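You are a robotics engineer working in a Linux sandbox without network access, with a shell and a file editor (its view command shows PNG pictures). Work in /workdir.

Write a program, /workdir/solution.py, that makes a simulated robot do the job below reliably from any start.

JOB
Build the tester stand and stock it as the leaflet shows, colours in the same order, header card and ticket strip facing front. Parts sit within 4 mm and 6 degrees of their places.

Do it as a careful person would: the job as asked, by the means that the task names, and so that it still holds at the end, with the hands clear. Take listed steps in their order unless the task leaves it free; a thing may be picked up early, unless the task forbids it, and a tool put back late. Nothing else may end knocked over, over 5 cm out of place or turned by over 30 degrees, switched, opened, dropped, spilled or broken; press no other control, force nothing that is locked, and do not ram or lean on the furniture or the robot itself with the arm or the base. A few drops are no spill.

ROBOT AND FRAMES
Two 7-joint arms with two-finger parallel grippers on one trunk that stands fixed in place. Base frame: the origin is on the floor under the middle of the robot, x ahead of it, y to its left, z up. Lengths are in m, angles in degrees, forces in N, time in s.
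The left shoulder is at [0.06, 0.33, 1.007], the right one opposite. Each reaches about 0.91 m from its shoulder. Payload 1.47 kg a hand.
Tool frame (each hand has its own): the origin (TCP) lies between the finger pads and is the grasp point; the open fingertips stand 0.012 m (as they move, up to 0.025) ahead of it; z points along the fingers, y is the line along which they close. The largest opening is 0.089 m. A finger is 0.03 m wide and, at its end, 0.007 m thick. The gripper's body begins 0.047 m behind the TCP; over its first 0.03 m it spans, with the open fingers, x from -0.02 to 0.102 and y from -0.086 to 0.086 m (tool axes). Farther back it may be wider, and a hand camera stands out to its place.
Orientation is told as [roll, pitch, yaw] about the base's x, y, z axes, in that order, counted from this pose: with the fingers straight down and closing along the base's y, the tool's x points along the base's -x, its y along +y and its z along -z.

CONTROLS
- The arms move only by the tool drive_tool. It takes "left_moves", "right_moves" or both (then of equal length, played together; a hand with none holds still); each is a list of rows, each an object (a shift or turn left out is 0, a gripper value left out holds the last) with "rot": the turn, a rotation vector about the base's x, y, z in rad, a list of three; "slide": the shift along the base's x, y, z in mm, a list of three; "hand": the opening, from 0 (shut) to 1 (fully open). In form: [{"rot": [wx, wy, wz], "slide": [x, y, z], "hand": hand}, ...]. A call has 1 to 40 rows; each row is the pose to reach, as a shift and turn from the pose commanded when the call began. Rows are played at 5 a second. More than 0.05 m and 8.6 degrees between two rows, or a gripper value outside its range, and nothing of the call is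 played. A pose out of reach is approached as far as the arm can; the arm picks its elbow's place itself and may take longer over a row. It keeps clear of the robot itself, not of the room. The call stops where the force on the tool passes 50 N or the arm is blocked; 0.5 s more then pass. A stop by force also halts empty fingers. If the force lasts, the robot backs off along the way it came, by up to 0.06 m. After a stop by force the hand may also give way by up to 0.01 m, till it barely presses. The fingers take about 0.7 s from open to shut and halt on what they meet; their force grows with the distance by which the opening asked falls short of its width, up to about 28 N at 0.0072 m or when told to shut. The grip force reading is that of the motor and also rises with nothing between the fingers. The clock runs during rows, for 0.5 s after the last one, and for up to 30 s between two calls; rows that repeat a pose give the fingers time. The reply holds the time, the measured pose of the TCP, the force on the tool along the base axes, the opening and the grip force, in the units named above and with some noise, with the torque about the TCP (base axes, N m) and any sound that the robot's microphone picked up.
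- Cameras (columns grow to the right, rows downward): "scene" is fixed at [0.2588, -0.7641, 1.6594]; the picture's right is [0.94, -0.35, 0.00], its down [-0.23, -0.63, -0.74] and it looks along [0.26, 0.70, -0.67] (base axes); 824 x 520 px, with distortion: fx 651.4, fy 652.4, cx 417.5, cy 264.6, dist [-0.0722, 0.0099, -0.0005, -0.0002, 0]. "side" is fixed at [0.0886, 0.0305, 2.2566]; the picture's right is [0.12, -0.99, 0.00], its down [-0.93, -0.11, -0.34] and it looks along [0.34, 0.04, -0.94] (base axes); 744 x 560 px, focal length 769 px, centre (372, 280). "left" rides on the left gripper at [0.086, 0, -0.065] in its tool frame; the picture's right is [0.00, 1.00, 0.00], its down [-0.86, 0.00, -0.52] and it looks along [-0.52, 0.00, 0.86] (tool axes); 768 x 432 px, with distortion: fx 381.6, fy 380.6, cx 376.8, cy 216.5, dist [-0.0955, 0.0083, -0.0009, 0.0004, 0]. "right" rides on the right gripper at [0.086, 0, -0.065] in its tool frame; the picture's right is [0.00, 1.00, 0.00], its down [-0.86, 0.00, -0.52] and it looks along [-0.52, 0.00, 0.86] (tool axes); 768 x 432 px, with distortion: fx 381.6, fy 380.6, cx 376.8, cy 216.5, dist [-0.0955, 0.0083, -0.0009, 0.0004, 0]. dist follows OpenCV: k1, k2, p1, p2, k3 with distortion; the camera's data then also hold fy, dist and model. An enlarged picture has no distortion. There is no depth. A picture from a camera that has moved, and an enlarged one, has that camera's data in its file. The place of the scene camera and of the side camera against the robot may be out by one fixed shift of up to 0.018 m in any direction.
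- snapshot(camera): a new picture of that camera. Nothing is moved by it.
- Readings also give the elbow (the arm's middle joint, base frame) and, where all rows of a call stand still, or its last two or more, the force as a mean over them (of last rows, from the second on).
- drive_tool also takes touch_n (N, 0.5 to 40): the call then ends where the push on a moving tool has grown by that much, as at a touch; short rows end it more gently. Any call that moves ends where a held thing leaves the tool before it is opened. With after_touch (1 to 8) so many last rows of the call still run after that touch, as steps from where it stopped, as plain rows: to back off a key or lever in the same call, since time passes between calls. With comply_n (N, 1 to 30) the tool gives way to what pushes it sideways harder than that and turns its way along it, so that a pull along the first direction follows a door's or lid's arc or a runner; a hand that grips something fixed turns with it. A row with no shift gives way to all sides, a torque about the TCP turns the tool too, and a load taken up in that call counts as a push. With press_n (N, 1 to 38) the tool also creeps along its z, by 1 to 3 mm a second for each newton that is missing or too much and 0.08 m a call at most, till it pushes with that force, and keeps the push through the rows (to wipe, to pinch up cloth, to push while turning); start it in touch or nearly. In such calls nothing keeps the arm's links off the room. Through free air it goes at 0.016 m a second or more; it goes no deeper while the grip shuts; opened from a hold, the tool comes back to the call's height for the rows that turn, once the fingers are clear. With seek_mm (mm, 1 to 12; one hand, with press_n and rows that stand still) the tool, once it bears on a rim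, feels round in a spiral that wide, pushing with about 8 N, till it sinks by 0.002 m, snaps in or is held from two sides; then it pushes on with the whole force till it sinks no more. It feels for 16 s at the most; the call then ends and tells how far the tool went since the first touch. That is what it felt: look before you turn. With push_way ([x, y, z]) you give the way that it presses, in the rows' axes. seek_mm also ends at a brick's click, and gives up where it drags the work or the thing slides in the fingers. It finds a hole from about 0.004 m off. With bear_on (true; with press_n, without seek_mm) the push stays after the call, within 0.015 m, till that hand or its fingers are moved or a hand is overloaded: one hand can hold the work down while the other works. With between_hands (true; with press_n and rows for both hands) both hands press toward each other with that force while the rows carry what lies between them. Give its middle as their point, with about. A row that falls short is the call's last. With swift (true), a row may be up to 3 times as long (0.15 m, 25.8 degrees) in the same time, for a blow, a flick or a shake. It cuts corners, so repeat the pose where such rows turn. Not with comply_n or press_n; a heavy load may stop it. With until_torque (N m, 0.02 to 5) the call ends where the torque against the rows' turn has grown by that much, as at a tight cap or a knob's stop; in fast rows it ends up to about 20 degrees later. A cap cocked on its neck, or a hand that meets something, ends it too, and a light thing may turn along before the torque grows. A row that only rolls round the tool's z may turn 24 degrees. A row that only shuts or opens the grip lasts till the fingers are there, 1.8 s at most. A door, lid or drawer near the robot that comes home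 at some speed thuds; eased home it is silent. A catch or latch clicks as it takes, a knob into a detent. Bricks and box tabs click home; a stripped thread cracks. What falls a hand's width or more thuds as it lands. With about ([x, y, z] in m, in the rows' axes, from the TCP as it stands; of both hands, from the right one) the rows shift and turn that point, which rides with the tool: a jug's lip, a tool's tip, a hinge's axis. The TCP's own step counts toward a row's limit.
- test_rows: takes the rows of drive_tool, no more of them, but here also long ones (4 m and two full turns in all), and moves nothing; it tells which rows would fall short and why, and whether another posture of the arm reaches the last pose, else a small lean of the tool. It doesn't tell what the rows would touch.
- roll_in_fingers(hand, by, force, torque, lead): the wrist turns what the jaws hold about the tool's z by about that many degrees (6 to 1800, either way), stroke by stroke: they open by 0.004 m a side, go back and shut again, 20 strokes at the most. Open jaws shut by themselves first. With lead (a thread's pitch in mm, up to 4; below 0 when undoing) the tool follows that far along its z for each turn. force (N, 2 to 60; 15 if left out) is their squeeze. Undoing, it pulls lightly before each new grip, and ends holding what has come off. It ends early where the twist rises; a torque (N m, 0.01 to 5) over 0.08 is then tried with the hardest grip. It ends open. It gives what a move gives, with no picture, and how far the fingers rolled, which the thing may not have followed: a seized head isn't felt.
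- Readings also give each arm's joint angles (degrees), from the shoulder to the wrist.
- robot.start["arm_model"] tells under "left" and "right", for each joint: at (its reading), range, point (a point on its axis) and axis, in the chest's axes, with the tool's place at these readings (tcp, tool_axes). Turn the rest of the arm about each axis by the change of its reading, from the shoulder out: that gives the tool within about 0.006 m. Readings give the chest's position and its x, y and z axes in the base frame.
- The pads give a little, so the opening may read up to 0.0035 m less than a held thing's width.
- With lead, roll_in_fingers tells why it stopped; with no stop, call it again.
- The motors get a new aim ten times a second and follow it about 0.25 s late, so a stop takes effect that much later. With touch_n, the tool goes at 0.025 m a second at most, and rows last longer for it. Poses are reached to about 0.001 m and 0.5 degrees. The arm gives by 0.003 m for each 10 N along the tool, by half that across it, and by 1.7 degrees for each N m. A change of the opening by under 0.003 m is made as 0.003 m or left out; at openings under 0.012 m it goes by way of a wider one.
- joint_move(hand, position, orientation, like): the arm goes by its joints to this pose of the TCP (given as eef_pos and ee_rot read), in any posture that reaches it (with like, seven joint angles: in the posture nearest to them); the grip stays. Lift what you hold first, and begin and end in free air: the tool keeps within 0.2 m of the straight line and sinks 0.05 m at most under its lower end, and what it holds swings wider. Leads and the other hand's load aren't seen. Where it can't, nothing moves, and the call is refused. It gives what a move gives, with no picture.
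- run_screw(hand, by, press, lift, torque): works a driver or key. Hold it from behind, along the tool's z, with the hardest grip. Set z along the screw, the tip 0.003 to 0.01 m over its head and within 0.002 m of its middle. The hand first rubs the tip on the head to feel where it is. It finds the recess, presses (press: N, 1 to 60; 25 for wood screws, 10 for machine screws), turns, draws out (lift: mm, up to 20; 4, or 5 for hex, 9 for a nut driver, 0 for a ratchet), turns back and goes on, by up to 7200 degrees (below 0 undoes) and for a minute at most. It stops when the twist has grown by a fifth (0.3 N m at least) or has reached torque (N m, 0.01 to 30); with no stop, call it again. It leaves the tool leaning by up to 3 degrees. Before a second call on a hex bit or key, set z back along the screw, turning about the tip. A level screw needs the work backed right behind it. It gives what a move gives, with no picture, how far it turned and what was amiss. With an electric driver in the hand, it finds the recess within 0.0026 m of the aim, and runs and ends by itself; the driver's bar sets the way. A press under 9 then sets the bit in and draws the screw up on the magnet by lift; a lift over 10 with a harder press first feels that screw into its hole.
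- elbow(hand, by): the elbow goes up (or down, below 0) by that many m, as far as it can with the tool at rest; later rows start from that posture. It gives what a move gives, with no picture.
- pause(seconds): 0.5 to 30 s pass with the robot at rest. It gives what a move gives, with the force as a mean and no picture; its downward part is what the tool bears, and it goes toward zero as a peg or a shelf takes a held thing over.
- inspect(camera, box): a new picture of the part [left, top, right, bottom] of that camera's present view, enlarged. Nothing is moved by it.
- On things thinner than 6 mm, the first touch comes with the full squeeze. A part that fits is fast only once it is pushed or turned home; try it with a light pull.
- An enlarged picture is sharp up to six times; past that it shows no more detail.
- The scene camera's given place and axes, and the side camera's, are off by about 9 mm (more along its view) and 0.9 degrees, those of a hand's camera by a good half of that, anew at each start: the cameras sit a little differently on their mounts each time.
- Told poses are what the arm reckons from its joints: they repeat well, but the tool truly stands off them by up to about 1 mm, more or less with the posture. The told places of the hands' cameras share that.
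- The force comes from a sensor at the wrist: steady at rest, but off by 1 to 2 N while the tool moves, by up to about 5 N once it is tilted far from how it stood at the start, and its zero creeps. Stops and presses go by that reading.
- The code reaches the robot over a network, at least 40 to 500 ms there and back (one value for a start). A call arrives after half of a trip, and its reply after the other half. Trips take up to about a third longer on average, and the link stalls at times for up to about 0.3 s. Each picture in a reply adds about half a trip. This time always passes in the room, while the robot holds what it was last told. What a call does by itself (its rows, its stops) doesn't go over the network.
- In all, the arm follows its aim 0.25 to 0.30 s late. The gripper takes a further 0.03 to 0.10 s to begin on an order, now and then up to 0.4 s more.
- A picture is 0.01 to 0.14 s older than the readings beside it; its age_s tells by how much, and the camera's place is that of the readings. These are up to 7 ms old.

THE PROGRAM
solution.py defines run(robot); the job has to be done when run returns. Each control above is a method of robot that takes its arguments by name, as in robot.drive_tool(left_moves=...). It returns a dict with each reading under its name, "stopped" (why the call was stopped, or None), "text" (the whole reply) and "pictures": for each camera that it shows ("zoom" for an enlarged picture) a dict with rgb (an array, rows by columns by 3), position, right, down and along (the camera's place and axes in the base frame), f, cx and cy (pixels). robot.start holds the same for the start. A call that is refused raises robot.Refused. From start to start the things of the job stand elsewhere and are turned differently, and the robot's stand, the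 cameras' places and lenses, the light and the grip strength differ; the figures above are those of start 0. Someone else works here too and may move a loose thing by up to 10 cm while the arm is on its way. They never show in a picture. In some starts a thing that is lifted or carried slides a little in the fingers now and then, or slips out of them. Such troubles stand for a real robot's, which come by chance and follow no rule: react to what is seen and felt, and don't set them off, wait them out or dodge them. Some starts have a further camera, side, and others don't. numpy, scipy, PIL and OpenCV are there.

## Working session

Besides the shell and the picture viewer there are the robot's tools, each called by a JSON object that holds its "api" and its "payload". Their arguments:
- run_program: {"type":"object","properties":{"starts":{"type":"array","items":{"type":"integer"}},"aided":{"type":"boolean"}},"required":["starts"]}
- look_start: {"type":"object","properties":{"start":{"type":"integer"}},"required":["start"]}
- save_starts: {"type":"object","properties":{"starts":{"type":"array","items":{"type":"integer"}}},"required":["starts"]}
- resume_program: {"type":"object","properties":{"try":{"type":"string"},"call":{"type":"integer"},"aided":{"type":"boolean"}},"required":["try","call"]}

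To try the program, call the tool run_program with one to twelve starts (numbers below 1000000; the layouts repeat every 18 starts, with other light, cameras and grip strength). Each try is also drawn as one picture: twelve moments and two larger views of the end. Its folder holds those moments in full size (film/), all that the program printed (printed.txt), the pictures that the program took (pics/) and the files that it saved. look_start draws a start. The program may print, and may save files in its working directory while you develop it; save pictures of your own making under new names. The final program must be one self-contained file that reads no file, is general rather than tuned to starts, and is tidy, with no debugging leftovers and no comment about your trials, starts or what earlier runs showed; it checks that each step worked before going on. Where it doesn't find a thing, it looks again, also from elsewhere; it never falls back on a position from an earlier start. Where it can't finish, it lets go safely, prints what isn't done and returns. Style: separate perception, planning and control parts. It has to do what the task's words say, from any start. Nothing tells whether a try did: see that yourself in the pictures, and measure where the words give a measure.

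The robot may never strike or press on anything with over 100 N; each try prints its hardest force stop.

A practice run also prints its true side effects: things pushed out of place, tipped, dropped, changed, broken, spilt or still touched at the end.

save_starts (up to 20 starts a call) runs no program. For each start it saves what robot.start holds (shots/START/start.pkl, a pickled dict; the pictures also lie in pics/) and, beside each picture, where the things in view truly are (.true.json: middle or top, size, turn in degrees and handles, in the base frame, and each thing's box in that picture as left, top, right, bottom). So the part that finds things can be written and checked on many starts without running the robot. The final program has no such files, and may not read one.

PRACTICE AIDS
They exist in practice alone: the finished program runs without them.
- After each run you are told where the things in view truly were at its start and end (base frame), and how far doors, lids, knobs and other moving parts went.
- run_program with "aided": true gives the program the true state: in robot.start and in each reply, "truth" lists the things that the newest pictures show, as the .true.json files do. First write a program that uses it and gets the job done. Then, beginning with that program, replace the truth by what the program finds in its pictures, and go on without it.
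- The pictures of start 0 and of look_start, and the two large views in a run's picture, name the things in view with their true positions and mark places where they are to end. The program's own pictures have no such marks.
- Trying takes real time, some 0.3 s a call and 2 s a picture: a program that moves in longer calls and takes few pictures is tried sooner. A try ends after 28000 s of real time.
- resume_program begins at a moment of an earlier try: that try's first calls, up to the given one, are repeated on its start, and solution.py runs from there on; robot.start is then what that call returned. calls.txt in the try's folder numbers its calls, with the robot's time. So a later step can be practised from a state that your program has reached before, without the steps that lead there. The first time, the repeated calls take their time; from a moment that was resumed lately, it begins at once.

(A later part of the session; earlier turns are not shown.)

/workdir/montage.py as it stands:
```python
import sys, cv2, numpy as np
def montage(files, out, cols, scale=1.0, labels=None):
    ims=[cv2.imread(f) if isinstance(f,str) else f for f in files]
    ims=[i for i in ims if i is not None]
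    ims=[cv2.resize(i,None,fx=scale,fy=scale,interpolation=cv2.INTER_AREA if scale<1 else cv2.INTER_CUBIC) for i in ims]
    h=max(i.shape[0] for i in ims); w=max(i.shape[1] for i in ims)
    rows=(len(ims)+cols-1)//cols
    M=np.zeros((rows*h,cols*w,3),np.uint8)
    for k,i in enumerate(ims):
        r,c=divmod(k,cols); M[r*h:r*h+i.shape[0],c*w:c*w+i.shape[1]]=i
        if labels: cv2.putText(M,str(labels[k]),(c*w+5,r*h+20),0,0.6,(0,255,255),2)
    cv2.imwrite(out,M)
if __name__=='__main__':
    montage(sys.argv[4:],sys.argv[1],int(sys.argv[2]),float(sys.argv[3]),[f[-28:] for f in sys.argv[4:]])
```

```bash
cd /workdir && cat src/40_planning.py src/45_routes.py src/50_control.py
```

```text
# ======================================================================================
# Planning: reach, paths and grasps
# ======================================================================================

FINGERS_DOWN = np.diag([-1.0, 1.0, -1.0])
FULL_OPENING = 88.8
CAMERA_PLACE = np.array([86.0, 0.0, -65.0])
SIGHT_ANGLE = 25.0
EASY_STRETCH, FULL_STRETCH = 620.0, 641.0
FULL_WINDING = 164.0
MARGIN = 15.0
LIFT = 26.0
PAD_MIDDLE = 16.0


def tool_pose(place, yaw, pitch=0.0, roll=0.0):
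    """Fingers down, turned by yaw; pitch swings the fingertips away from the camera's side."""
    return flat(*place, yaw) @ turn(Y, -pitch) @ turn(X, roll) @ frame(FINGERS_DOWN)


def swing_and_yaw(pose):
    """The tool's orientation as a yaw followed by a tilt (a rotation vector)."""
    up = -pose[:3, 2]
    swing = unit(np.cross(Z, up)) * np.arccos(np.clip(up[2], -1, 1))
    return swing, yaw_of(Rotation.from_rotvec(-swing).as_matrix() @ pose[:3, :3] @ FINGERS_DOWN)


def bearing(shoulder, place):
    return np.degrees(np.arctan2(place[1] - shoulder[1], place[0] - shoulder[0]))


def winding(shoulder, pose):
    """About the angle of the arm's last joint at this pose."""
    return wrap(swing_and_yaw(pose)[1] - bearing(shoulder, pose[:3, 3] - 247 * pose[:3, 2]) - 180)


def stretch(shoulder, pose):
    """Distance from the shoulder to the wrist's centre at this pose; the arm is straight at 649."""
    to_flange = pose[:3, 3] - 247 * pose[:3, 2] - shoulder
    along = to_flange @ pose[:3, 2]
    return np.hypot(along, np.linalg.norm(to_flange - along * pose[:3, 2]) - 76)


def path(shoulder, start, goal, wound, step):
    """Poses a row apart from start to goal, turning the way that keeps the wrist off its stop.
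    Also returns how far the wrist is then wound."""
    (swing, yaw), (goal_swing, goal_yaw) = swing_and_yaw(start), swing_and_yaw(goal)
    goal_wound = winding(shoulder, goal)
    if abs(wound + wrap(goal_wound - wound)) < 190:
        goal_wound = wound + wrap(goal_wound - wound)
    sweep = bearing(shoulder, goal[:3, 3]) - bearing(shoulder, start[:3, 3]) + goal_wound - wound
    sweep += wrap(goal_yaw - yaw - sweep)
    turning = abs(sweep) + np.degrees(np.linalg.norm(goal_swing - swing))
    count = int(max(1, np.ceil(distance(start, goal) / step), np.ceil(turning / 8.0)))
    poses = []
    for share in np.arange(1, count + 1) / count:
        tilt = Rotation.from_rotvec(swing + share * (goal_swing - swing)).as_matrix()
        rotation = tilt @ turn(Z, yaw + share * sweep)[:3, :3] @ FINGERS_DOWN
        poses.append(frame(rotation, start[:3, 3] + share * (goal[:3, 3] - start[:3, 3])))
    return poses, goal_wound


def vantage(shoulder, target, yaw, lean, away):
    """A tool pose whose camera looks at the target from this far, leaning so much from the
    vertical; swung round the target toward the shoulder as far as the arm's reach needs."""
    pose = tool_pose((0, 0, 0), yaw, lean - SIGHT_ANGLE) @ shift(*-CAMERA_PLACE)
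    pose = shift(*target) @ pose @ turn(Y, -SIGHT_ANGLE) @ shift(z=-away) @ turn(Y, SIGHT_ANGLE)
    axis = unit(np.cross(Z, shoulder - target))
    for _ in range(30):
        if stretch(shoulder, pose) < EASY_STRETCH:
            break
        pose = twisted(pose, 0, np.radians(1.5) * axis, np.asarray(target, float))
    return pose


def within_reach(shoulder, pose, limit=FULL_STRETCH - 6):
    """The pose, drawn level toward the shoulder as far as the arm needs."""
    inward = unit((shoulder - pose[:3, 3]) * (1, 1, 0))
    for _ in range(80):
        if stretch(shoulder, pose) <= limit:
            break
        pose = shift(*3 * inward) @ pose
    return pose


def strain(shoulder, *poses):
    """0 where the arm is at ease in all these poses, more near its limits, infinite beyond them."""
    stretched = max(stretch(shoulder, pose) for pose in poses)
    wound = max(abs(winding(shoulder, pose)) for pose in poses)
    if stretched > FULL_STRETCH or wound > FULL_WINDING:
        return np.inf
    return max(0.0, stretched - EASY_STRETCH) / 10 + max(0.0, wound - 145) / 10


def clearance(load, pose, obstacles, table, enough=MARGIN):
    """The least gap of the load (bodies given in the tool's frame) when the tool is at this pose."""
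    bodies = [body.at(pose @ body.pose) for body in load]
    return min(min(body.gap_to(obstacles, enough), body.corners()[:, 2].min() - table) for body in bodies)


def hand_at(opening):
    return Body("hand", gripper_shape(round(opening)), np.eye(4))


def route(arm, goal, load, obstacles, table):
    """Waypoints to the goal: a straight line if that is free, else up, across and down."""
    def gap(start, end, wound):
        poses, wound = path(arm.shoulder, start, end, wound, 20.0)
        return min(clearance(load, pose, obstacles, table) for pose in poses), wound

    ends = [clearance(load, pose, obstacles, table) for pose in (arm.aim, goal)]
    if gap(arm.aim, goal, arm.winding())[0] >= MARGIN:
        return [goal]
    for height in np.arange(min(arm.aim[2, 3], goal[2, 3]) + 15, 1120, 15):
        up, down = (within_reach(arm.shoulder, shift(z=max(0, height - pose[2, 3])) @ pose) for pose in (arm.aim, goal))
        rising, wound = gap(arm.aim, up, arm.winding())
        crossing, wound = gap(up, down, wound)
        if crossing >= MARGIN and rising >= min(ends[0] - 1, 4) and gap(down, goal, wound)[0] >= min(ends[1] - 1, 4):
            return [up, down, goal]
    return None


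def holds_of(part):
    """The ways to hold a part: tool poses in its frame, each with a cost."""
    for (rank, yaw), pitch in itertools.product(enumerate(part.yaws), (0, 10, -10, 20, -20)):
        yield tool_pose(part.tip, yaw, pitch) @ shift(z=-fingertip_reach(part.width)), 0.5 * rank + abs(pitch) / 5


def choose_grasp(scene, part, arms):
    """The arm, the part's pose (among those that look alike), the hold and the opening that suit both
    where the part is and where it goes; None if no arm can take it."""
    place, options = scene.place_of(part), []
    for hold, cost in holds_of(part):
        cost += max(0.0, 2 - clearance([hand_at(part.width + 6)], place @ hold, scene.stand(), scene.table, 2))
        for arm, angle in itertools.product(arms, part.turns):
            pose = part.pose @ turn(Z, angle)
            effort = strain(arm.shoulder, pose @ hold, shift(z=LIFT) @ pose @ hold) + strain(arm.shoulder, place @ hold)
            effort += abs(winding(arm.shoulder, pose @ hold) - winding(arm.shoulder, place @ hold)) / 300
            options.append((cost + effort + abs(pose[1, 3] - arm.shoulder[1]) / 200, arm, pose, hold))
    best, best_cost = None, np.inf
    for cost, arm, pose, hold in sorted(options, key=lambda option: option[0]):
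        for spare in (14, 8):
            if cost >= best_cost:
                return best
            hand = [hand_at(part.width + spare)]
            gap = min(clearance(hand, shift(z=up) @ pose @ hold, scene.obstacles(part), scene.table, 8) for up in (0, 20, 45))
            total = cost + (8 - gap) / 2 + (14 - spare) / 4
            if gap > 0.5 and total < best_cost:
                best, best_cost = (arm, pose, hold, part.width + spare), total
    return best


def choose_post(scene, watcher, part, hold):
    """A pose from which the free hand's camera sees the part go into its place."""
    place = shift(z=part.entry) @ scene.place_of(part)
    low = part.shape.wires[part.shape.wires[:, 2] < 3]
    points = carry(place, low[::max(1, len(low) // 60)])
    blockers = scene.obstacles(part) + [hand_at(part.width).at(place @ hold)]
    sight = unit(place[:3, 3] - carry(place @ hold, CAMERA_PLACE))
    posts = [(watcher.aim, 0.15)] + [(vantage(watcher.shoulder, place[:3, 3], -watcher.sign * yaw, lean, 420), 0.0)
                                     for yaw in range(45, 136, 15) for lean in (45, 57)]

    def merit(post, bonus):
        eye = carry(post, CAMERA_PLACE)
        view = unit(place[:3, 3] - eye)
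        centred = view @ post[:3, :3] @ turn(Y, -SIGHT_ANGLE)[:3, 2] > np.cos(np.radians(15))
        apart = watcher.sign * (post[1, 3] - place[1, 3]) > 170
        if not centred or not apart or clearance([hand_at(FULL_OPENING)], post, blockers, scene.table, 50) < 50:
            return -np.inf
        return (unhidden(eye, points, blockers).mean() + np.linalg.norm(np.cross(view, sight)) + bonus
                - 0.1 * strain(watcher.shoulder, post))

    return max(posts, key=lambda post: merit(*post))[0]


def choose_site(scene):
    """Where to build: in front of the gap between the trays, facing the robot, in reach of both arms."""
    middle = np.mean([scene.fixtures[name].pose[1, 3] for name in ("parts tray", "stock tray")])
    wish = np.array([430, np.clip(middle, -60, 90)])
    sites = [flat(x, y, scene.table, -90) for x in (430, 400) for y in range(-60, 91, 10)]
    obstacles = scene.obstacles(scene.plinth)
    return max(sites, key=lambda site: scene.plinth.at(site).gap_to(obstacles, 50) - 0.1 * np.linalg.norm(site[:2, 3] - wish))


def slide_poses(start, goal, sweep):
    """Upright poses a short row apart from start to goal, turning by sweep on the way."""
    count = int(max(1, np.ceil(distance(start, goal) / 12), np.ceil(abs(sweep) / 4)))
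    return [flat(*(start[:3, 3] + share * (goal[:3, 3] - start[:3, 3])), yaw_of(start) + share * sweep)
            for share in np.arange(1, count + 1) / count]


def plinth_holds():
    """Pinches between the riser's recess and the plinth's back or front: (hold, width, cost)."""
    for (y, width, cost), x, yaw in itertools.product(((54.9, 30.4, 0), (-32.9, 74.2, 3)), (0, -35, 35, -68, 68), (0, 180)):
        if cost == 0 or abs(x) < 40:
            yield tool_pose((x, y, 13 + fingertip_reach(width)), yaw), width, cost + abs(x) / 50


def choose_drag(scene, site, arms):
    """The arm, hold, width and plinth poses that slide the plinth to the site, turning it at a free spot."""
    start, obstacles = scene.plinth.pose, scene.obstacles(scene.plinth)
    now = scene.plinth.gap_to(obstacles, 10)
    spots_to_turn = [site] + [flat(x, y, scene.table, 0) for x in (430, 390, 350) for y in start[1, 3] + np.array([0, -40, 40, -80, 80])]
    shortest = wrap(yaw_of(site) - yaw_of(start))
    best, best_cost = None, np.inf
    for (rank, spot), sweep in itertools.product(enumerate(spots_to_turn), (shortest, shortest - np.copysign(360, shortest))):
        if rank / 5 + abs(sweep) / 90 >= best_cost:
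            continue
        before, after = flat(*spot[:3, 3], yaw_of(start)), flat(*spot[:3, 3], yaw_of(site))
        poses = slide_poses(start, before, 0) + slide_poses(before, after, sweep) + slide_poses(after, site, 0)
        gaps = [scene.plinth.at(pose).gap_to(obstacles, 12) for pose in poses[::2]]
        if min(gaps) < min(now - 1, 3):
            continue
        for arm, (hold, width, cost) in itertools.product(arms, plinth_holds()):
            tools = [pose @ hold for pose in [start] + poses[::3] + [site]]
            wound = np.degrees(np.unwrap(np.radians([winding(arm.shoulder, tool) for tool in tools])))
            cost += rank / 5 + abs(sweep) / 90 + (12 - min(gaps)) / 3 + strain(arm.shoulder, *tools)
            if cost < best_cost and np.abs(wound).max() < FULL_WINDING:
                if min(clearance([hand_at(width + 14)], tool, obstacles, scene.table, 6) for tool in tools) >= 6:
                    best, best_cost = (arm, hold, width, poses), cost
    return best


# ======================================================================================
# Control: the arms, the grippers and their cameras
# ======================================================================================

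TOUCH = 4.5


class Trouble(Exception):
    """A step did not work."""


class Arm:
    """One arm: its readings, the pose last commanded (aim), what it holds and its camera."""

    def __init__(self, rig, side):
        self.rig, self.side, self.sign = rig, side, 1 if side == "left" else -1
        self.shoulder = np.array([60.0, 330.0 * self.sign, 1007.0])
        self.aim, self.readings_in_aim = self.pose, 1
        self.held, self.in_hand, self.hold = None, None, None
        self.mount, self.white = np.eye(4), None
        self.lens = View(rig.readings["pictures"][side])
        self.camera = inverse(self.pose) @ self.lens.told

    def reading(self, name):
        return self.rig.readings[f"{self.side}_{name}"]

    @property
    def pose(self):
        rotation = Rotation.from_euler("xyz", self.reading("ee_rot"), degrees=True).as_matrix()
        return frame(rotation @ FINGERS_DOWN, 1000 * np.array(self.reading("eef_pos")))

    @property
    def opening(self):
        return 1000 * self.reading("width")

    def body(self):
        return Body(self.side + " hand", gripper_shape(round(self.opening)), self.pose)

    def winding(self):
        """How far the wrist is wound, with the sign that its last joint shows near the stop."""
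        joint = self.reading("joint angles")[6] * self.sign
        return joint + wrap(winding(self.shoulder, self.aim) - joint)

    def note_hold(self, part):
        """From now on the part moves with the hand (None: nothing does)."""
        self.held, self.in_hand = part, None if part is None else inverse(self.pose) @ part.pose

    def _row(self, pose, opening):
        row = {"slide": (pose[:3, 3] - self.aim[:3, 3]).tolist(), "rot": rotvec_between(self.aim, pose).tolist()}
        if opening is not None:
            row["hand"] = float(np.clip(opening / FULL_OPENING, 0, 1))
        return row

    def play(self, poses, opening=None, **options):
        """Run through these poses, one a row. Returns why it stopped early, or None."""
        poses, stopped = list(poses), None
        while poses and not stopped:
            count = 1
            while count < min(len(poses), 40) and angle_between(self.aim, poses[count]) < 170:
                count += 1
            batch, poses = poses[:count], poses[count:]
            rows = {self.side + "_moves": [self._row(pose, opening) for pose in batch]}
            stopped = self.rig.call("drive_tool", **rows, **options)["stopped"]
            if stopped and "touch_n" in options:
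                self.aim, self.readings_in_aim = nearest_on([self.aim] + batch, self.pose), 2
            elif stopped or distance(self.pose, batch[-1]) > 5 or angle_between(self.pose, batch[-1]) > 3:
                self.aim, self.readings_in_aim, stopped = self.pose, 1, stopped or "it fell short"
            else:
                self.aim = batch[-1]
        if self.held is not None:
            self.held.pose = self.pose @ self.in_hand
        return stopped

    def line_to(self, *goals, step=40.0):
        poses, start, wound = [], self.aim, self.winding()
        for goal in goals:
            leg, wound = path(self.shoulder, start, goal, wound, step)
            poses, start = poses + leg, goal
        return poses + [start]

    def move(self, *goals, opening=None, step=40.0):
        """Go through free air, in straight lines, to each of the goals. The joints stick a little, so the
        tool scatters round the commanded pose; the mean of the readings keeps the aim true to that."""
        stopped = self.play(self.line_to(*goals, step=step), opening)
        if stopped:
            raise Trouble(f"the {self.side} arm was stopped: {stopped}")
        self.readings_in_aim = min(self.readings_in_aim + 1, 8)
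        self.aim = between(self.aim, self.pose, 1 / self.readings_in_aim)

    def feel_to(self, goal, force=TOUCH, step=5.0):
        """Go slowly to the goal; returns whether a touch ended the move."""
        return bool(self.play(self.line_to(goal, step=step), touch_n=force))

    def grip(self, opening):
        self.play([self.aim], opening)

    def box_round(self, points, pad):
        """The part of the camera's view (left, top, right, bottom) that shows the points and a pad (mm) round them."""
        self.lens.pose = self.pose @ self.camera @ self.mount
        pixels, pad = self.lens.project(points), pad * self.lens.scale_at(points).mean()
        return np.clip([pixels.min(0) - pad, pixels.max(0) + pad], 0, self.lens.size).ravel()

    def look(self, box=None):
        """A picture of the hand's camera, or an enlarged part of its view."""
        if box is None:
            picture = self.rig.call("snapshot", camera=self.side)["pictures"][self.side]
        else:
            picture = self.rig.call("inspect", camera=self.side, box=[int(edge) for edge in box])["pictures"]["zoom"]
        view = View(picture, self.mount, self.white)
        view.blockers = [arm.body() for arm in self.rig.arms]
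        return view


class Rig:
    """The robot with its latest readings."""

    def __init__(self, robot):
        self.robot, self.readings = robot, robot.start
        self.arms = self.left, self.right = Arm(self, "left"), Arm(self, "right")

    def other(self, arm):
        return self.right if arm is self.left else self.left

    def call(self, control, **arguments):
        try:
            reply = getattr(self.robot, control)(**arguments)
        except self.robot.Refused as refusal:
            raise Trouble(f"{control} was refused: {refusal}") from refusal
        if "left_eef_pos" in reply:
            self.readings = reply
        return reply
```

```bash
cd /workdir && cat src/60_job.py devhook.py lib.py; ls; ls runs | tail -20
```

```text
# ======================================================================================
# The job
# ======================================================================================

def overview(y):
    """High over the table, with the camera looking about straight down."""
    return tool_pose((560, y, 1080), 180, -40)


class Job:
    def __init__(self, robot):
        self.rig, self.scene = Rig(robot), Scene()
        self.survey_views = {arm: [] for arm in self.rig.arms}
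        self.tray_pull = np.zeros(3)

    # ---- moving about ----

    def travel(self, arm, goal, opening=None):
        """Go to the goal round everything that is known."""
        load = [hand_at(max(arm.opening, opening or 0))]
        load += [arm.held.at(arm.in_hand)] if arm.held else []
        waypoints = route(arm, goal, load, self.scene.obstacles(arm.held), self.scene.table)
        if waypoints is None:
            raise Trouble(f"there is no free way for the {arm.side} hand")
        arm.move(*waypoints, opening=opening)

    def park(self, arm):
        if distance(arm.aim, overview(380 * arm.sign)) > 5:
            self.travel(arm, overview(380 * arm.sign), FULL_OPENING)

    # ---- looking ----

    def survey(self):
        """Find the plinth and all parts, calibrate the cameras on them and read the leaflet."""
        scene, views = self.scene, self.survey_views
        for arm in sorted(self.rig.arms, key=lambda arm: -abs(arm.pose[1, 3])):
            arm.move(overview(380 * arm.sign), opening=FULL_OPENING)
            views[arm].append(arm.look())
        for arm in self.rig.arms:
            arm.move(overview(130 * arm.sign))
            views[arm].append(arm.look())
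            arm.white = white_of(np.concatenate([view.rgb for view in views[arm]]))
            for view in views[arm]:
                view.white = arm.white
            if scene.plinth.pose is None:
                found, merit = Search(views[arm]).find(scene.plinth, UPRIGHT, (725, 755), TABLE_AREA)
                scene.plinth.pose = found.pose
            for yaw in (-90 * arm.sign, 90 * arm.sign, 15 * arm.sign):
                arm.move(vantage(arm.shoulder, scene.plinth.middle(), yaw, 20, 330))
                views[arm].append(arm.look())
            arm.move(overview(380 * arm.sign))
        self.calibrate(level_known=False)
        scene.parts = parts_in_order(self.read_leaflet())
        scene.seek_lost(sum(views.values(), []))
        scene.note_trays()

    def calibrate(self, level_known):
        mounts = calibrate(self.scene, list(self.survey_views.values()), level_known)
        if mounts is None:
            raise Trouble("the cameras do not agree on the plinth")
        for arm, mount in zip(self.survey_views, mounts):
            arm.mount = mount

    def read_leaflet(self):
        arm, plinth = self.rig.right, self.scene.plinth.middle()
        for aside, lean in itertools.product((-150, -250, -50, 50), (45, 55)):
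            target = (TABLE_AREA[1, 0] - 30, plinth[1] + aside, self.scene.table + LEAFLET_DOT_HEIGHT)
            arm.move(vantage(arm.shoulder, np.array(target), -20, lean, 350))
            colours = self.scene.note_leaflet(arm.look())
            if colours:
                self.park(arm)
                return colours
        raise Trouble("the leaflet could not be read")

    def gauge(self, arm, part, reaches):
        """Measure a part against the stand with the cameras of both hands."""
        watcher, scene = self.rig.other(arm), self.scene
        place = scene.place_of(part)
        points = np.vstack([part.corners(), carry(place, part.shape.corners)])
        views = [arm.look(), watcher.look(watcher.box_round(points, 45))]
        grip = None
        if arm.held:
            grip = arm.pose @ shift(z=PAD_MIDDLE)
            part.pose = arm.pose @ squared_up(arm.in_hand, arm.hold, PAD_MIDDLE)
        shares = refit_stand(scene, views, reaches, part, grip)
        if arm.held:
            arm.note_hold(part)
        return shares

    # ---- the plinth and the tray ----

    def bring_plinth(self):
        """Slide the plinth to where both hands can work on it, its front toward the robot."""
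        scene = self.scene
        site = choose_site(scene)
        arm, hold, width, _ = choose_drag(scene, site, self.rig.arms)
        self.park(self.rig.other(arm))
        self.travel(arm, within_reach(arm.shoulder, shift(z=70) @ scene.plinth.pose @ hold), width + 14)
        refit_loose(scene, scene.plinth, [arm.look()])
        arm, hold, width, poses = choose_drag(scene, site, [arm])
        pinch = scene.plinth.pose @ hold
        self.travel(arm, shift(z=25) @ pinch)
        arm.feel_to(shift(z=4) @ pinch)
        if not arm.feel_to(shift(z=-8) @ pinch, force=3, step=1.0):
            raise Trouble("the plinth was not felt")
        floor = arm.pose[2, 3] - fingertip_reach(arm.opening)
        rise = floor - 12 - scene.table
        scene.plinth.pose = shift(z=rise) @ scene.plinth.pose
        self.calibrate(level_known=True)
        arm.move(shift(z=rise) @ pinch)
        arm.grip(0)
        if abs(arm.opening - width) > 4:
            raise Trouble("the plinth was missed")
        arm.note_hold(scene.plinth)
        stopped = arm.play([shift(z=rise) @ pose @ hold for pose in poses + poses[-1:]])
        arm.note_hold(None)
        arm.grip(width + 14)
        arm.move(shift(z=60) @ arm.aim)
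        scene.plinth.pose = flat(*scene.plinth.pose[:2, 3], floor - 12, yaw_of(scene.plinth.pose))
        refit_stand(scene, [arm.look()], (8, 4, 2, 1))
        if stopped:
            raise Trouble(f"the plinth stuck: {stopped}")

    def slide_tray(self, by):
        """Pinch the parts tray's front rim and slide the tray."""
        scene, arm = self.scene, self.rig.left
        tray = scene.fixtures["parts tray"]
        cargo = [part for part in scene.loose() if np.abs(carry(inverse(tray.pose), part.middle())[:2] - (0, 43)).max() < 137]
        pinch = tray.pose @ tool_pose((0, PARTS_TRAY_FRONT, 7 + fingertip_reach(3)), 0)
        self.park(self.rig.other(arm))
        self.travel(arm, shift(z=40) @ pinch, 24)
        if arm.feel_to(pinch):
            raise Trouble("the tray's rim was missed")
        arm.grip(0)
        arm.move(shift(*by) @ arm.aim, step=6)
        arm.grip(24)
        arm.move(shift(z=40) @ arm.aim)
        for body in cargo + [tray]:
            body.pose = shift(*by) @ body.pose
        self.tray_pull += by

    # ---- the parts ----

    def pick(self, part):
        scene = self.scene
        arm, part.pose, hold, opening = choose_grasp(scene, part, self.rig.arms)
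        watcher = self.rig.other(arm)
        post = choose_post(scene, watcher, part, hold)
        if post is not watcher.aim:
            if arm.sign * arm.aim[1, 3] < 250:
                self.park(arm)
            self.travel(watcher, post, FULL_OPENING)
        above = part.corners()[:, 2].max() + 35 - carry(part.pose, part.tip)[2]
        self.travel(arm, within_reach(arm.shoulder, shift(z=above) @ part.pose @ hold), opening)
        if not refit_loose(scene, part, [arm.look()]):
            raise Trouble(f"the {part.name} is not where it was")
        grasp = part.pose @ hold
        self.travel(arm, within_reach(arm.shoulder, shift(z=above - 18) @ grasp))
        if arm.feel_to(shift(z=12) @ grasp) or arm.feel_to(grasp, step=3):
            raise Trouble(f"the hand met something at the {part.name}")
        arm.grip(0)
        if abs(arm.opening - part.width) > 3.6:
            raise Trouble(f"the {part.name} was missed")
        arm.note_hold(part)
        arm.hold = hold
        arm.move(shift(z=LIFT) @ arm.aim, step=6)
        return arm

    def tool_for(self, arm, height):
        """The tool's pose that holds its part this high over the part's place."""
        return shift(z=height) @ self.scene.place_of(arm.held) @ inverse(arm.in_hand)

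    def line_up(self, arm, part):
        """Bring the part just over its guides, coming in anew while the joints stop too far off."""
        for attempt in range(5):
            goal = self.tool_for(arm, part.entry + 1.2)
            arm.move(*[shift(z=2) @ goal @ turn(Z, (-1) ** attempt)] * (attempt > 0), goal, step=3)
            if np.abs(misfit(part, self.scene.place_of(part))[:, :2]).max() < 0.45 + 0.05 * attempt:
                return

    def seat(self, arm, part):
        scene = self.scene
        top = max(body.corners()[:, 2].max() for body in scene.stand())
        self.travel(arm, self.tool_for(arm, top + 18 - scene.place_of(part)[2, 3]))
        self.gauge(arm, part, (8, 5, 3, 1.5, 1))
        ready = part.entry + 3
        arm.move(self.tool_for(arm, top + 10 - scene.place_of(part)[2, 3]))
        arm.feel_to(self.tool_for(arm, ready))
        for _ in range(6):
            self.gauge(arm, part, (3, 1.5, 1))
            self.line_up(arm, part)
            arm.feel_to(self.tool_for(arm, 0.2), step=1.5)
            if np.abs(misfit(part, scene.place_of(part))).max() < 2.5:
                self.gauge(arm, part, (3, 1.5, 1))
                if np.abs(misfit(part, scene.place_of(part))).max() < 3.0:
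                    break
            arm.move(shift(z=ready - misfit(part, scene.place_of(part))[:, 2].min()) @ arm.aim, step=4)
        else:
            raise Trouble(f"the {part.name} did not go in")
        arm.note_hold(None)
        arm.grip(part.width + 8)
        scene.built.append(part)
        arm.move(shift(z=part.corners()[:, 2].max() + 20 - carry(part.pose, part.tip)[2]) @ arm.aim, step=8)
        self.gauge(arm, part, (3, 1.5, 1))

    def build(self):
        scene = self.scene
        self.survey()
        self.bring_plinth()
        for part in scene.parts:
            self.seat(self.pick(part), part)
            if part.name == "riser":
                header = scene.named("header card").middle()
                excess = np.linalg.norm((header - self.rig.left.shoulder)[:2]) - 690
                if excess > 0:
                    self.slide_tray(-max(excess, 20) * X)
        if self.tray_pull.any():
            self.slide_tray(-self.tray_pull)
        for arm in self.rig.arms:
            self.park(arm)


def run(robot):
    Job(robot).build()
# appended to development builds only
import pickle as _pk, os as _os, time as _tm, traceback as _tb
_LOG=open('log.txt','w'); _RAW=open('raw.txt','w'); _META=open('meta.pkl','wb')
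def log(*a): print('[%d]'%_count[0],*a,file=_LOG,flush=True)
np.set_printoptions(precision=2,suppress=True,linewidth=170)
def keep(name,obj): _pk.dump(obj,open(name+'.pkl','wb'))
_call=Rig.call; _count=[0]; _job=[None]; _truth={}; _npic=[0]
def _state():
    j=_job[0]
    if j is None: return None
    s=j.scene
    return dict(poses={b.name:b.pose for b in [s.plinth]+s.parts},built=[p.name for p in s.built],fixtures={n:b.pose for n,b in s.fixtures.items()},
                held={a.side:a.held and a.held.name for a in j.rig.arms},in_hand={a.side:a.in_hand for a in j.rig.arms},white={a.side:a.white for a in j.rig.arms},
                mount={a.side:a.mount for a in j.rig.arms},aim={a.side:a.aim for a in j.rig.arms})
def _logged(self,control,**kw):
    before=_state()
    r=_call(self,control,**kw); _count[0]+=1
    if control not in('snapshot','inspect'):
        print('#',_count[0],control,{k:(len(v),v[-1]) if k.endswith('moves') else v for k,v in kw.items()},file=_RAW); print(r['text'].split('truth')[0][:1500],file=_RAW,flush=True)
        extra=[l for l in r['text'].split('truth')[0].split('\n') if l and not l.startswith(('t:','left_','right_','chest','left joints','right joints','stopped in row')) or l.startswith('stopped in row') and 'as much as was asked' not in l]
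        if extra: log('   >>',' | '.join(extra)[:260])
    T=r.get('truth') or []
    if isinstance(T,dict): T=T.get('things',[])
    rec=dict(n=_count[0],control=control,state=before,readings={k:v for k,v in self.readings.items() if k not in('pictures','text','arm_model','truth')},truth=T)
    if r.get('pictures'):
        _truth['now']=T; rec['k']=_npic[0]; _npic[0]+=1; rec['side']=kw['camera']
        rec['picture']={k:v for k,v in next(iter(r['pictures'].values())).items() if k!='rgb'}
    _pk.dump(rec,_META); _META.flush()
    return r
Rig.call=_logged
_init=Job.__init__
def _init2(self,robot): _init(self,robot); _job[0]=self
Job.__init__=_init2
_TN={'plinth':'plinth','riser':'riser','left side':'stand side','right side':'stand side','low shelf':'small-hole','high shelf':'large-hole','ticket strip':'strip','header card':'header'}
def vs_truth(b):
    key=_TN.get(b.name) or b.name.replace(' bottle',' tester').replace(' balm',' lip')
    c=[t for t in _truth.get('now',[]) if key in t['name']]
    if not c or b.pose is None: return ''
    t=min(c,key=lambda t:np.linalg.norm(1000*np.array(t['centre'])-b.middle()))
    return 'T[%.1f %.1f %.1f] t%s'%(*(b.middle()-1000*np.array(t['centre'])),t['tilt'])
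def wrap_method(cls,name,before=None,after=None):
    f=getattr(cls,name)
    def g(self,*a,**k):
        if before: before(self,*a,**k)
        r=f(self,*a,**k)
        if after: after(self,r,*a,**k)
        return r
    setattr(cls,name,g)
def six(p): return '[%.1f %.1f %.1f|%.1f %.1f %.1f]'%(*p[:3,3],*np.degrees(Rotation.from_matrix(p[:3,:3]).as_rotvec()))
_last={}
def _gauged(j,shares,arm,part,*a,**k):
    s=j.scene; ih=''
    if arm.held:
        old=_last.get('ih'); ih='dh '+six(inverse(old)@arm.in_hand); 
    log('  gauge',part.name,'off',six(inverse(s.place_of(part))@part.pose),'share %.2f/%.2f'%(shares[part.name],shares['plinth']),ih,'ds %.1f'%distance(_last['pl'],s.plinth.pose),vs_truth(part),'w%.1f'%arm.opening)
def _pre(j,arm,*a,**k): _last['ih']=arm.in_hand; _last['pl']=j.scene.plinth.pose
wrap_method(Job,'gauge',_pre,_gauged)
wrap_method(Job,'pick',lambda j,p,*a,**k:log('PICK',p.name,None if p.pose is None else p.pose[:3,3].round(1),'t',j.rig.readings['t']))
wrap_method(Job,'seat',lambda j,a,p,*r,**k:log('SEAT',p.name,a.side,'w%.1f'%a.opening,'hand',six(a.in_hand)))
wrap_method(Job,'calibrate',None,lambda j,r,*a,**k:log('calibrated',[six(a.mount) for a in j.rig.arms],'table %.2f'%j.scene.table))
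wrap_method(Job,'survey',None,lambda j,r:log('survey',[(p.name,None) for p in j.scene.parts if p.pose is None]))
wrap_method(Arm,'grip',None,lambda a,r,o:log('  grip',a.side,'%.1f -> %.1f'%(o,a.opening),a.reading('gripper_force')))
wrap_method(Arm,'feel_to',None,lambda a,r,g,*x,**k:r and log('  touch',a.side,'short by',(a.pose[:3,3]-g[:3,3]).round(2),a.reading('wrist_force')))
wrap_method(Job,'line_up',None,lambda j,r,a,p:log('  lined',six(inverse(j.scene.place_of(p))@p.pose)))
_refit=refit_loose
def refit_loose(scene,part,views):
    old=part.pose; r=_refit(scene,part,views); log('  refit',part.name,r,six(inverse(old)@part.pose),vs_truth(part)); return r
_Tinit=Trouble.__init__
def _T2(self,*a): _Tinit(self,*a); log('!! TROUBLE',*a)
Trouble.__init__=_T2
_run=run
def run(robot):
    try: _run(robot); log('END t',_job[0].rig.readings['t'],'cpu %.0f'%_tm.process_time())
    except Exception: log('CRASH',_tb.format_exc())
"""offline: exec the source parts"""
import glob,pickle,sys,os
for _f in sorted(glob.glob('/workdir/src/*.py')):
    exec(compile(open(_f).read(),_f,'exec'))
np.set_printoptions(precision=2,suppress=True,linewidth=160)
def overlay(view,bodies,others=(),s=2,reach=3,gain=1.3,box=None):
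    im=(255*(view.rgb[...,::-1]/255)**(1/gain)).astype(np.uint8)
    im=cv2.resize(im,None,fx=s,fy=s,interpolation=cv2.INTER_CUBIC)
    for b in bodies:
        P,n,c=visible_edges(view,b,list(bodies)+list(others))
        if not len(P): continue
        off=find_edges(view,P,n,c,reach); uv=(view.project(P)+.5)*s-.5
        for q,o in zip(uv,off):
            col=(255,0,255) if np.isnan(o) else (0,255,0) if abs(o)<.5 else (0,255,255) if abs(o)<1 else (0,0,255)
            cv2.circle(im,(int(q[0]*16),int(q[1]*16)),14,col,-1,cv2.LINE_AA,4)
    if box: im=im[int(box[1]*s):int(box[3]*s),int(box[0]*s):int(box[2]*s)]
    return im
from montage import montage
def load(run,n):
    d=pickle.load(open(glob.glob(f'/workdir/runs/{run:03d}_*/c{n:04d}.pkl')[0],'rb')); return d
def toolof(rd,side): return frame(Rotation.from_euler('xyz',rd[side+'_ee_rot'],degrees=True).as_matrix()@FINGERS_DOWN,1000*np.array(rd[side+'_eef_pos']))
def loadview(run,n,side=None,mount=None):
    d=load(run,n); name,pic=next(iter(d['pictures'].items())); rd=d['readings']
    if side is None: side=min(('left','right'),key=lambda s:np.linalg.norm(np.array(rd[s+'_eef_pos'])-pic['position']))
    v=View(pic,(d['mount'][side] if mount is None else mount) if name in('left','right','zoom') else np.eye(4)); v.side=side; v.data=d; v.tool=toolof(rd,side)
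    v.blockers=[Body(s+' hand',gripper_shape(1000*rd[s+'_width']),toolof(rd,s)) for s in('left','right')]
    return v
def calls(run): return sorted(int(f[-8:-4]) for f in glob.glob(f'/workdir/runs/{run:03d}_*/c[0-9]*.pkl'))
def bgr(v): return v.rgb[...,::-1].astype(np.uint8).copy()
def rundir(run,start): return f'/workdir/runs/{run:03d}_start{start}'
def views_of(run,start,mount=None):
    out=[]
    for f in sorted(glob.glob(rundir(run,start)+'/c[0-9]*.pkl')):
        out.append(view_from(f,mount))
    return out
def view_from(f,mount=None):
    d=pickle.load(open(f,'rb')); name,pic=next(iter(d['pictures'].items())); rd=d['readings']
    side=min(('left','right'),key=lambda s:np.linalg.norm(np.array(rd[s+'_eef_pos'])-pic['position']))
    v=View(pic,(d['mount'][side] if mount is None else mount[side])); v.side=side; v.data=d; v.tool=toolof(rd,side); v.n=int(f[-8:-4])
    v.blockers=[Body(s+' hand',gripper_shape(1000*rd[s+'_width']),toolof(rd,s)) for s in('left','right')]
    return v
def true_bodies(start):
    import json
    T={}
    for f in glob.glob(f'/workdir/shots/{start%18}/pics/*.true.json'):
        for t in json.load(open(f))['things']: T[(t['name'],round(t['centre'][1],2))]=t
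    out=[]
    for (n,_),t in T.items():
        c=1000*np.array(t['centre']); pose=flat(c[0],c[1],1000*t['foot_top_z'][0],t['yaw'])
        if 'plinth' in n: b=Body('plinth',plinth_shape(),pose)
        elif 'side' in n: b=Body('side%d'%len(out),side_shape(),pose@turn(Z,-90))
        elif 'riser' in n: b=Body('riser',block_shape(180,34,33,'wood',20),pose)
        elif 'small' in n: b=Body('low shelf',shelf_shape(21.7),pose)
        elif 'large' in n: b=Body('high shelf',shelf_shape(28),pose)
        elif 'header' in n: b=Body('header',header_shape(),pose)
        elif 'strip' in n: b=Body('strip',block_shape(120,4,32,'gold',12),pose)
        elif 'bottle' in n: b=Body(n.split()[0]+' bottle',bottle_shape(n.split()[0]),pose)
        else: b=Body(n.split()[0]+' balm',balm_shape(n.split()[0]),pose)
        out.append(b)
    return out
def meta(run,start):
    out=[]
    with open(rundir(run,start)+'/meta.pkl','rb') as f:
        while True:
            try: out.append(pickle.load(f))
            except Exception: break
    return out
def picfiles(run,start): return [f for f in sorted(glob.glob(rundir(run,start)+'/pics/*.png'),key=lambda f:int(os.path.basename(f).split('_')[0])) if not os.path.basename(f).startswith('000_')]
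def scene_at(rec):
    st=rec['state']; sc=Scene(); sc.parts=parts_in_order(COLOURS)
    for b in [sc.plinth]+sc.parts: b.pose=st['poses'].get(b.name)
    sc.built=[sc.named(n) for n in st['built']]
    for n,p in st['fixtures'].items(): sc.fixtures[n]=Body(n,{'parts tray':parts_tray_shape,'stock tray':stock_tray_shape,'leaflet':leaflet_shape}[n](),p)
    return sc
def view_at(run,start,n,M=None):
    M=M or meta(run,start); rec=[r for r in M if r['n']==n][0]; st=rec['state']; rd=rec['readings']; side=rec['side']
    rgb=cv2.imread(picfiles(run,start)[rec['k']])[...,::-1]
    v=View(dict(rec['picture'],rgb=rgb),st['mount'].get(side,np.eye(4)),st['white'].get(side)); v.rec=rec; v.side=side; v.n=n
    if side in('left','right'): v.tool=toolof(rd,side)
    v.blockers=[Body(s+' hand',gripper_shape(round(1000*rd[s+'_width'])),toolof(rd,s)) for s in('left','right')]
    return v
def show(run,start,ns,out='view/a.png',cols=2,over=True,s=1):
    M=meta(run,start); ims=[]
    for n in ns:
        v=view_at(run,start,n,M); later=[r for r in M if r['n']>n and 'k' not in r]; sc=scene_at(later[0] if later else v.rec)
        im=overlay(v,sc.things(),s=s) if over else bgr(v)
        if im.shape[0]>500*s: im=cv2.resize(im,None,fx=500*s/im.shape[0],fy=500*s/im.shape[0],interpolation=cv2.INTER_AREA)
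        ims.append(im)
    montage(ims,out,cols,1.0,ns)
def regauge(run,start,n,name,reaches=(3,1.5,1),M=None):
    """n: number of the second picture of a gauge"""
    M=M or meta(run,start); V=[view_at(run,start,k,M) for k in (n-1,n)]; sc=scene_at(V[0].rec); part=sc.named(name)
    held=V[0].rec['state']['held'][V[0].side]
    sh=refit_stand(sc,V,reaches,part,V[0].tool@shift(z=PAD_MIDDLE) if held else None)
    return sc,part,V,sh
def crop(v,part,things,pad=25,h=480,over=True):
    px=v.project(part.corners()); lo=np.clip(px.min(0)-pad,0,v.size); hi=np.clip(px.max(0)+pad,0,v.size); s=h/(hi[1]-lo[1])
    s=min(s,760/(hi[0]-lo[0]))
    return overlay(v,things if over else [],s=s,box=(*lo,*hi),gain=1.2)
__pycache__
build.sh
cols.pkl
dev.py
devhook.py
exp.py
lib.py
meas.py
montage.py
mount13L.pkl
mount13R.pkl
o1.txt
o2.txt
pics
rect.py
runs
shots
solution.py
src
start0
t1.py
t10.py
t11.py
t12.py
t13.py
t14.py
t2.py
t3.py
t4.py
t5.py
t6.py
t7.py
t8.py
t9.py
view
013_start19
013_start21
013_start22
013_start23
013_start24
013_start25
013_start28
013_start31
013_start34
013_start35
014_start0
014_start1
014_start10
014_start4
015_start1
016_start1
016_start10
017_start0
017_start10
017_start4
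```

View /workdir/start0/pics/000_scene.png

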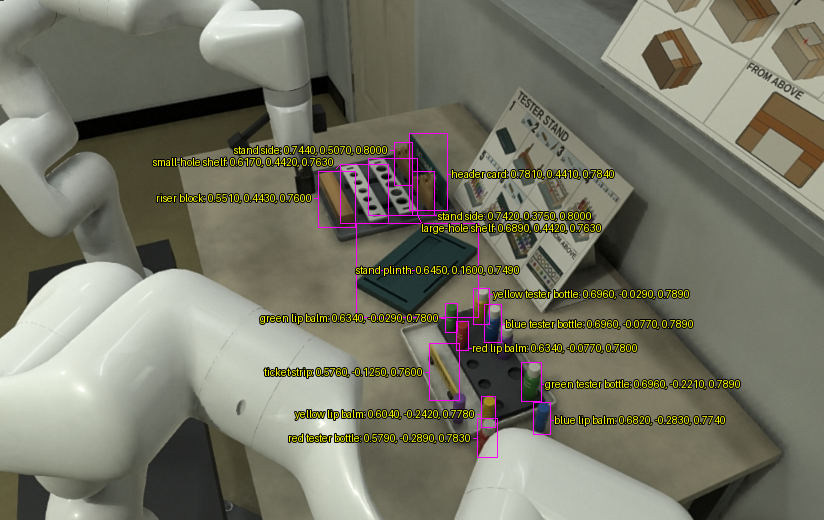

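```bash
cd /workdir && grep -n "balm" runs/017_start0/log.txt | head -5; awk '/PICK green balm/,0' runs/017_start0/log.txt | cut -c1-200 | head -60
```

```text
118:[312] PICK purple balm [ 561.4 -218.2  743.7] t 507.6
119:[316]   refit purple balm True [-0.0 0.6 -0.0|-0.2 0.1 -0.0] 
121:[321] SEAT purple balm right w19.6 hand [-0.1 -0.2 81.1|-127.4 127.1 0.2]
122:[324]   gauge purple balm off [0.3 -0.0 133.5|1.2 -0.0 0.1] share 0.80/0.58 dh [-0.4 0.3 1.5|1.1 0.2 0.2] ds 0.6  w19.6
123:[328]   gauge purple balm off [-0.4 0.0 34.8|0.4 -0.1 0.1] share 0.64/0.60 dh [-0.1 0.1 0.1|0.4 -0.0 0.0] ds 0.6  w19.6
[364] PICK green balm [633.2 -27.8 746.8] t 595.1
[369]   refit green balm True [0.2 0.5 0.0|0.1 0.1 0.0] T[-0.8 0.9 0.9] t0
[373]   grip right 0.0 -> 19.2 27.9
[374] SEAT green balm right w19.2 hand [-0.1 -0.2 80.7|-127.2 127.2 0.5]
[377]   gauge green balm off [-0.5 0.9 131.0|0.8 0.3 -0.1] share 0.77/0.64 dh [-0.5 1.4 -0.4|1.0 0.4 0.0] ds 0.6 T[-0.2 0.3 1.4] t1 w19.2
[381]   gauge green balm off [-0.2 -0.6 34.7|-0.3 -0.1 -0.1] share 0.55/0.70 dh [0.1 -0.1 -0.4|-0.2 -0.0 -0.0] ds 0.4 T[-0.9 -0.1 1.1] t1 w19.2
[383]   lined [-0.2 -0.4 32.7|-0.3 -0.1 0.2]
[384]   touch right short by [-0.09  0.16  0.99] [0.5, -0.1, 0.3]
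[386]   gauge green balm off [0.6 -3.9 3.3|-1.5 -0.2 0.2] share 0.38/0.89 dh [0.2 -3.6 2.0|-1.2 -0.1 -0.0] ds 0.4 T[-3.7 -0.5 3.6] t1 w19.2
[389]   gauge green balm off [-0.0 -0.0 33.1|-0.0 -0.1 0.2] share 0.59/0.69 dh [-0.2 3.9 -2.0|1.5 0.1 0.0] ds 0.3 T[-0.5 -0.1 1.5] t1 w19.2
[390]   lined [0.1 -0.0 33.0|-0.0 -0.1 0.2]
[391]   touch right short by [-0.02  0.35  0.64] [0.2, 0.3, 0.5]
[393]   gauge green balm off [0.1 -3.2 3.0|-1.1 -0.2 0.2] share 0.38/0.88 dh [0.2 -3.1 2.1|-1.1 -0.1 -0.0] ds 0.1 T[-3.0 -0.1 3.3] t1 w19.2
[396]   gauge green balm off [0.1 -0.1 33.3|0.0 -0.1 0.2] share 0.61/0.69 dh [-0.2 3.3 -2.0|1.1 0.1 0.0] ds 0.1 T[-0.6 0.7 1.7] t1 w19.2
[397]   lined [0.0 -0.3 33.1|0.0 -0.1 0.2]
[398]   touch right short by [-0.16  0.78  0.81] [0.3, 0.1, -0.1]
[400]   gauge green balm off [-0.1 -3.8 3.3|-1.4 -0.2 0.2] share 0.41/0.89 dh [0.2 -3.7 2.3|-1.4 -0.1 -0.0] ds 0.3 T[-3.5 0.3 3.7] t1 w19.2
[403]   gauge green balm off [-0.2 0.6 33.2|0.1 -0.1 0.2] share 0.55/0.68 dh [-0.2 3.6 -2.1|1.5 0.1 0.0] ds 0.3 T[-0.3 0.3 1.6] t1 w19.2
[406]   lined [-0.3 0.1 33.1|0.1 -0.1 -0.1]
[407]   touch right short by [0.07 0.53 0.94] [0.5, 0.1, 0.2]
[409]   gauge green balm off [-0.0 -2.8 3.0|-0.9 -0.2 -0.1] share 0.38/0.87 dh [0.2 -2.8 1.9|-1.0 -0.1 -0.0] ds 0.3 T[-2.8 0.3 3.4] t1 w19.2
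[412]   gauge green balm off [-0.3 -0.1 32.8|0.0 -0.1 -0.1] share 0.59/0.73 dh [-0.2 2.6 -2.0|0.9 0.1 0.0] ds 0.3 T[-0.9 0.5 1.1] t1 w19.2
[414]   lined [-0.0 -0.3 33.4|-0.1 -0.1 0.2]
[417]   gauge green balm off [-0.0 -2.8 3.2|-1.0 -0.2 0.2] share 0.48/0.84 dh [0.2 -3.0 2.2|-1.0 -0.1 -0.0] ds 0.1 T[-3.0 0.1 3.5] t1 w19.2
[420]   gauge green balm off [0.4 -0.2 32.7|0.3 -0.1 0.2] share 0.54/0.73 dh [-0.2 3.1 -1.8|1.3 0.1 0.0] ds 0.2 T[-1.0 -0.1 1.1] t1 w19.2
[422]   lined [-0.2 0.3 33.1|0.1 -0.0 -0.0]
[423]   touch right short by [0.07 0.35 1.1 ] [0.5, 0.2, 0.3]
[425]   gauge green balm off [0.2 -2.6 3.2|-0.7 -0.1 -0.0] share 0.45/0.85 dh [0.2 -2.5 1.9|-0.8 -0.1 -0.0] ds 0.1 T[-2.5 0.4 3.6] t1 w19.2
[426] !! TROUBLE the green balm did not go in
[426] CRASH Traceback (most recent call last):
  File "solution.py", line 1645, in run
    try: _run(robot); log('END t',_job[0].rig.readings['t'],'cpu %.0f'%_tm.process_time())
         ~~~~^^^^^^^
  File "solution.py", line 1572, in run
    Job(robot).build()
    ~~~~~~~~~~~~~~~~^^
  File "solution.py", line 1559, in build
    self.seat(self.pick(part), part)
    ~~~~~~~~~^^^^^^^^^^^^^^^^^^^^^^^
  File "solution.py", line 1617, in g
    r=f(self,*a,**k)
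  File "solution.py", line 1547, in seat
    raise Trouble(f"the {part.name} did not go in")
<run_path>.Trouble: the green balm did not go in
```

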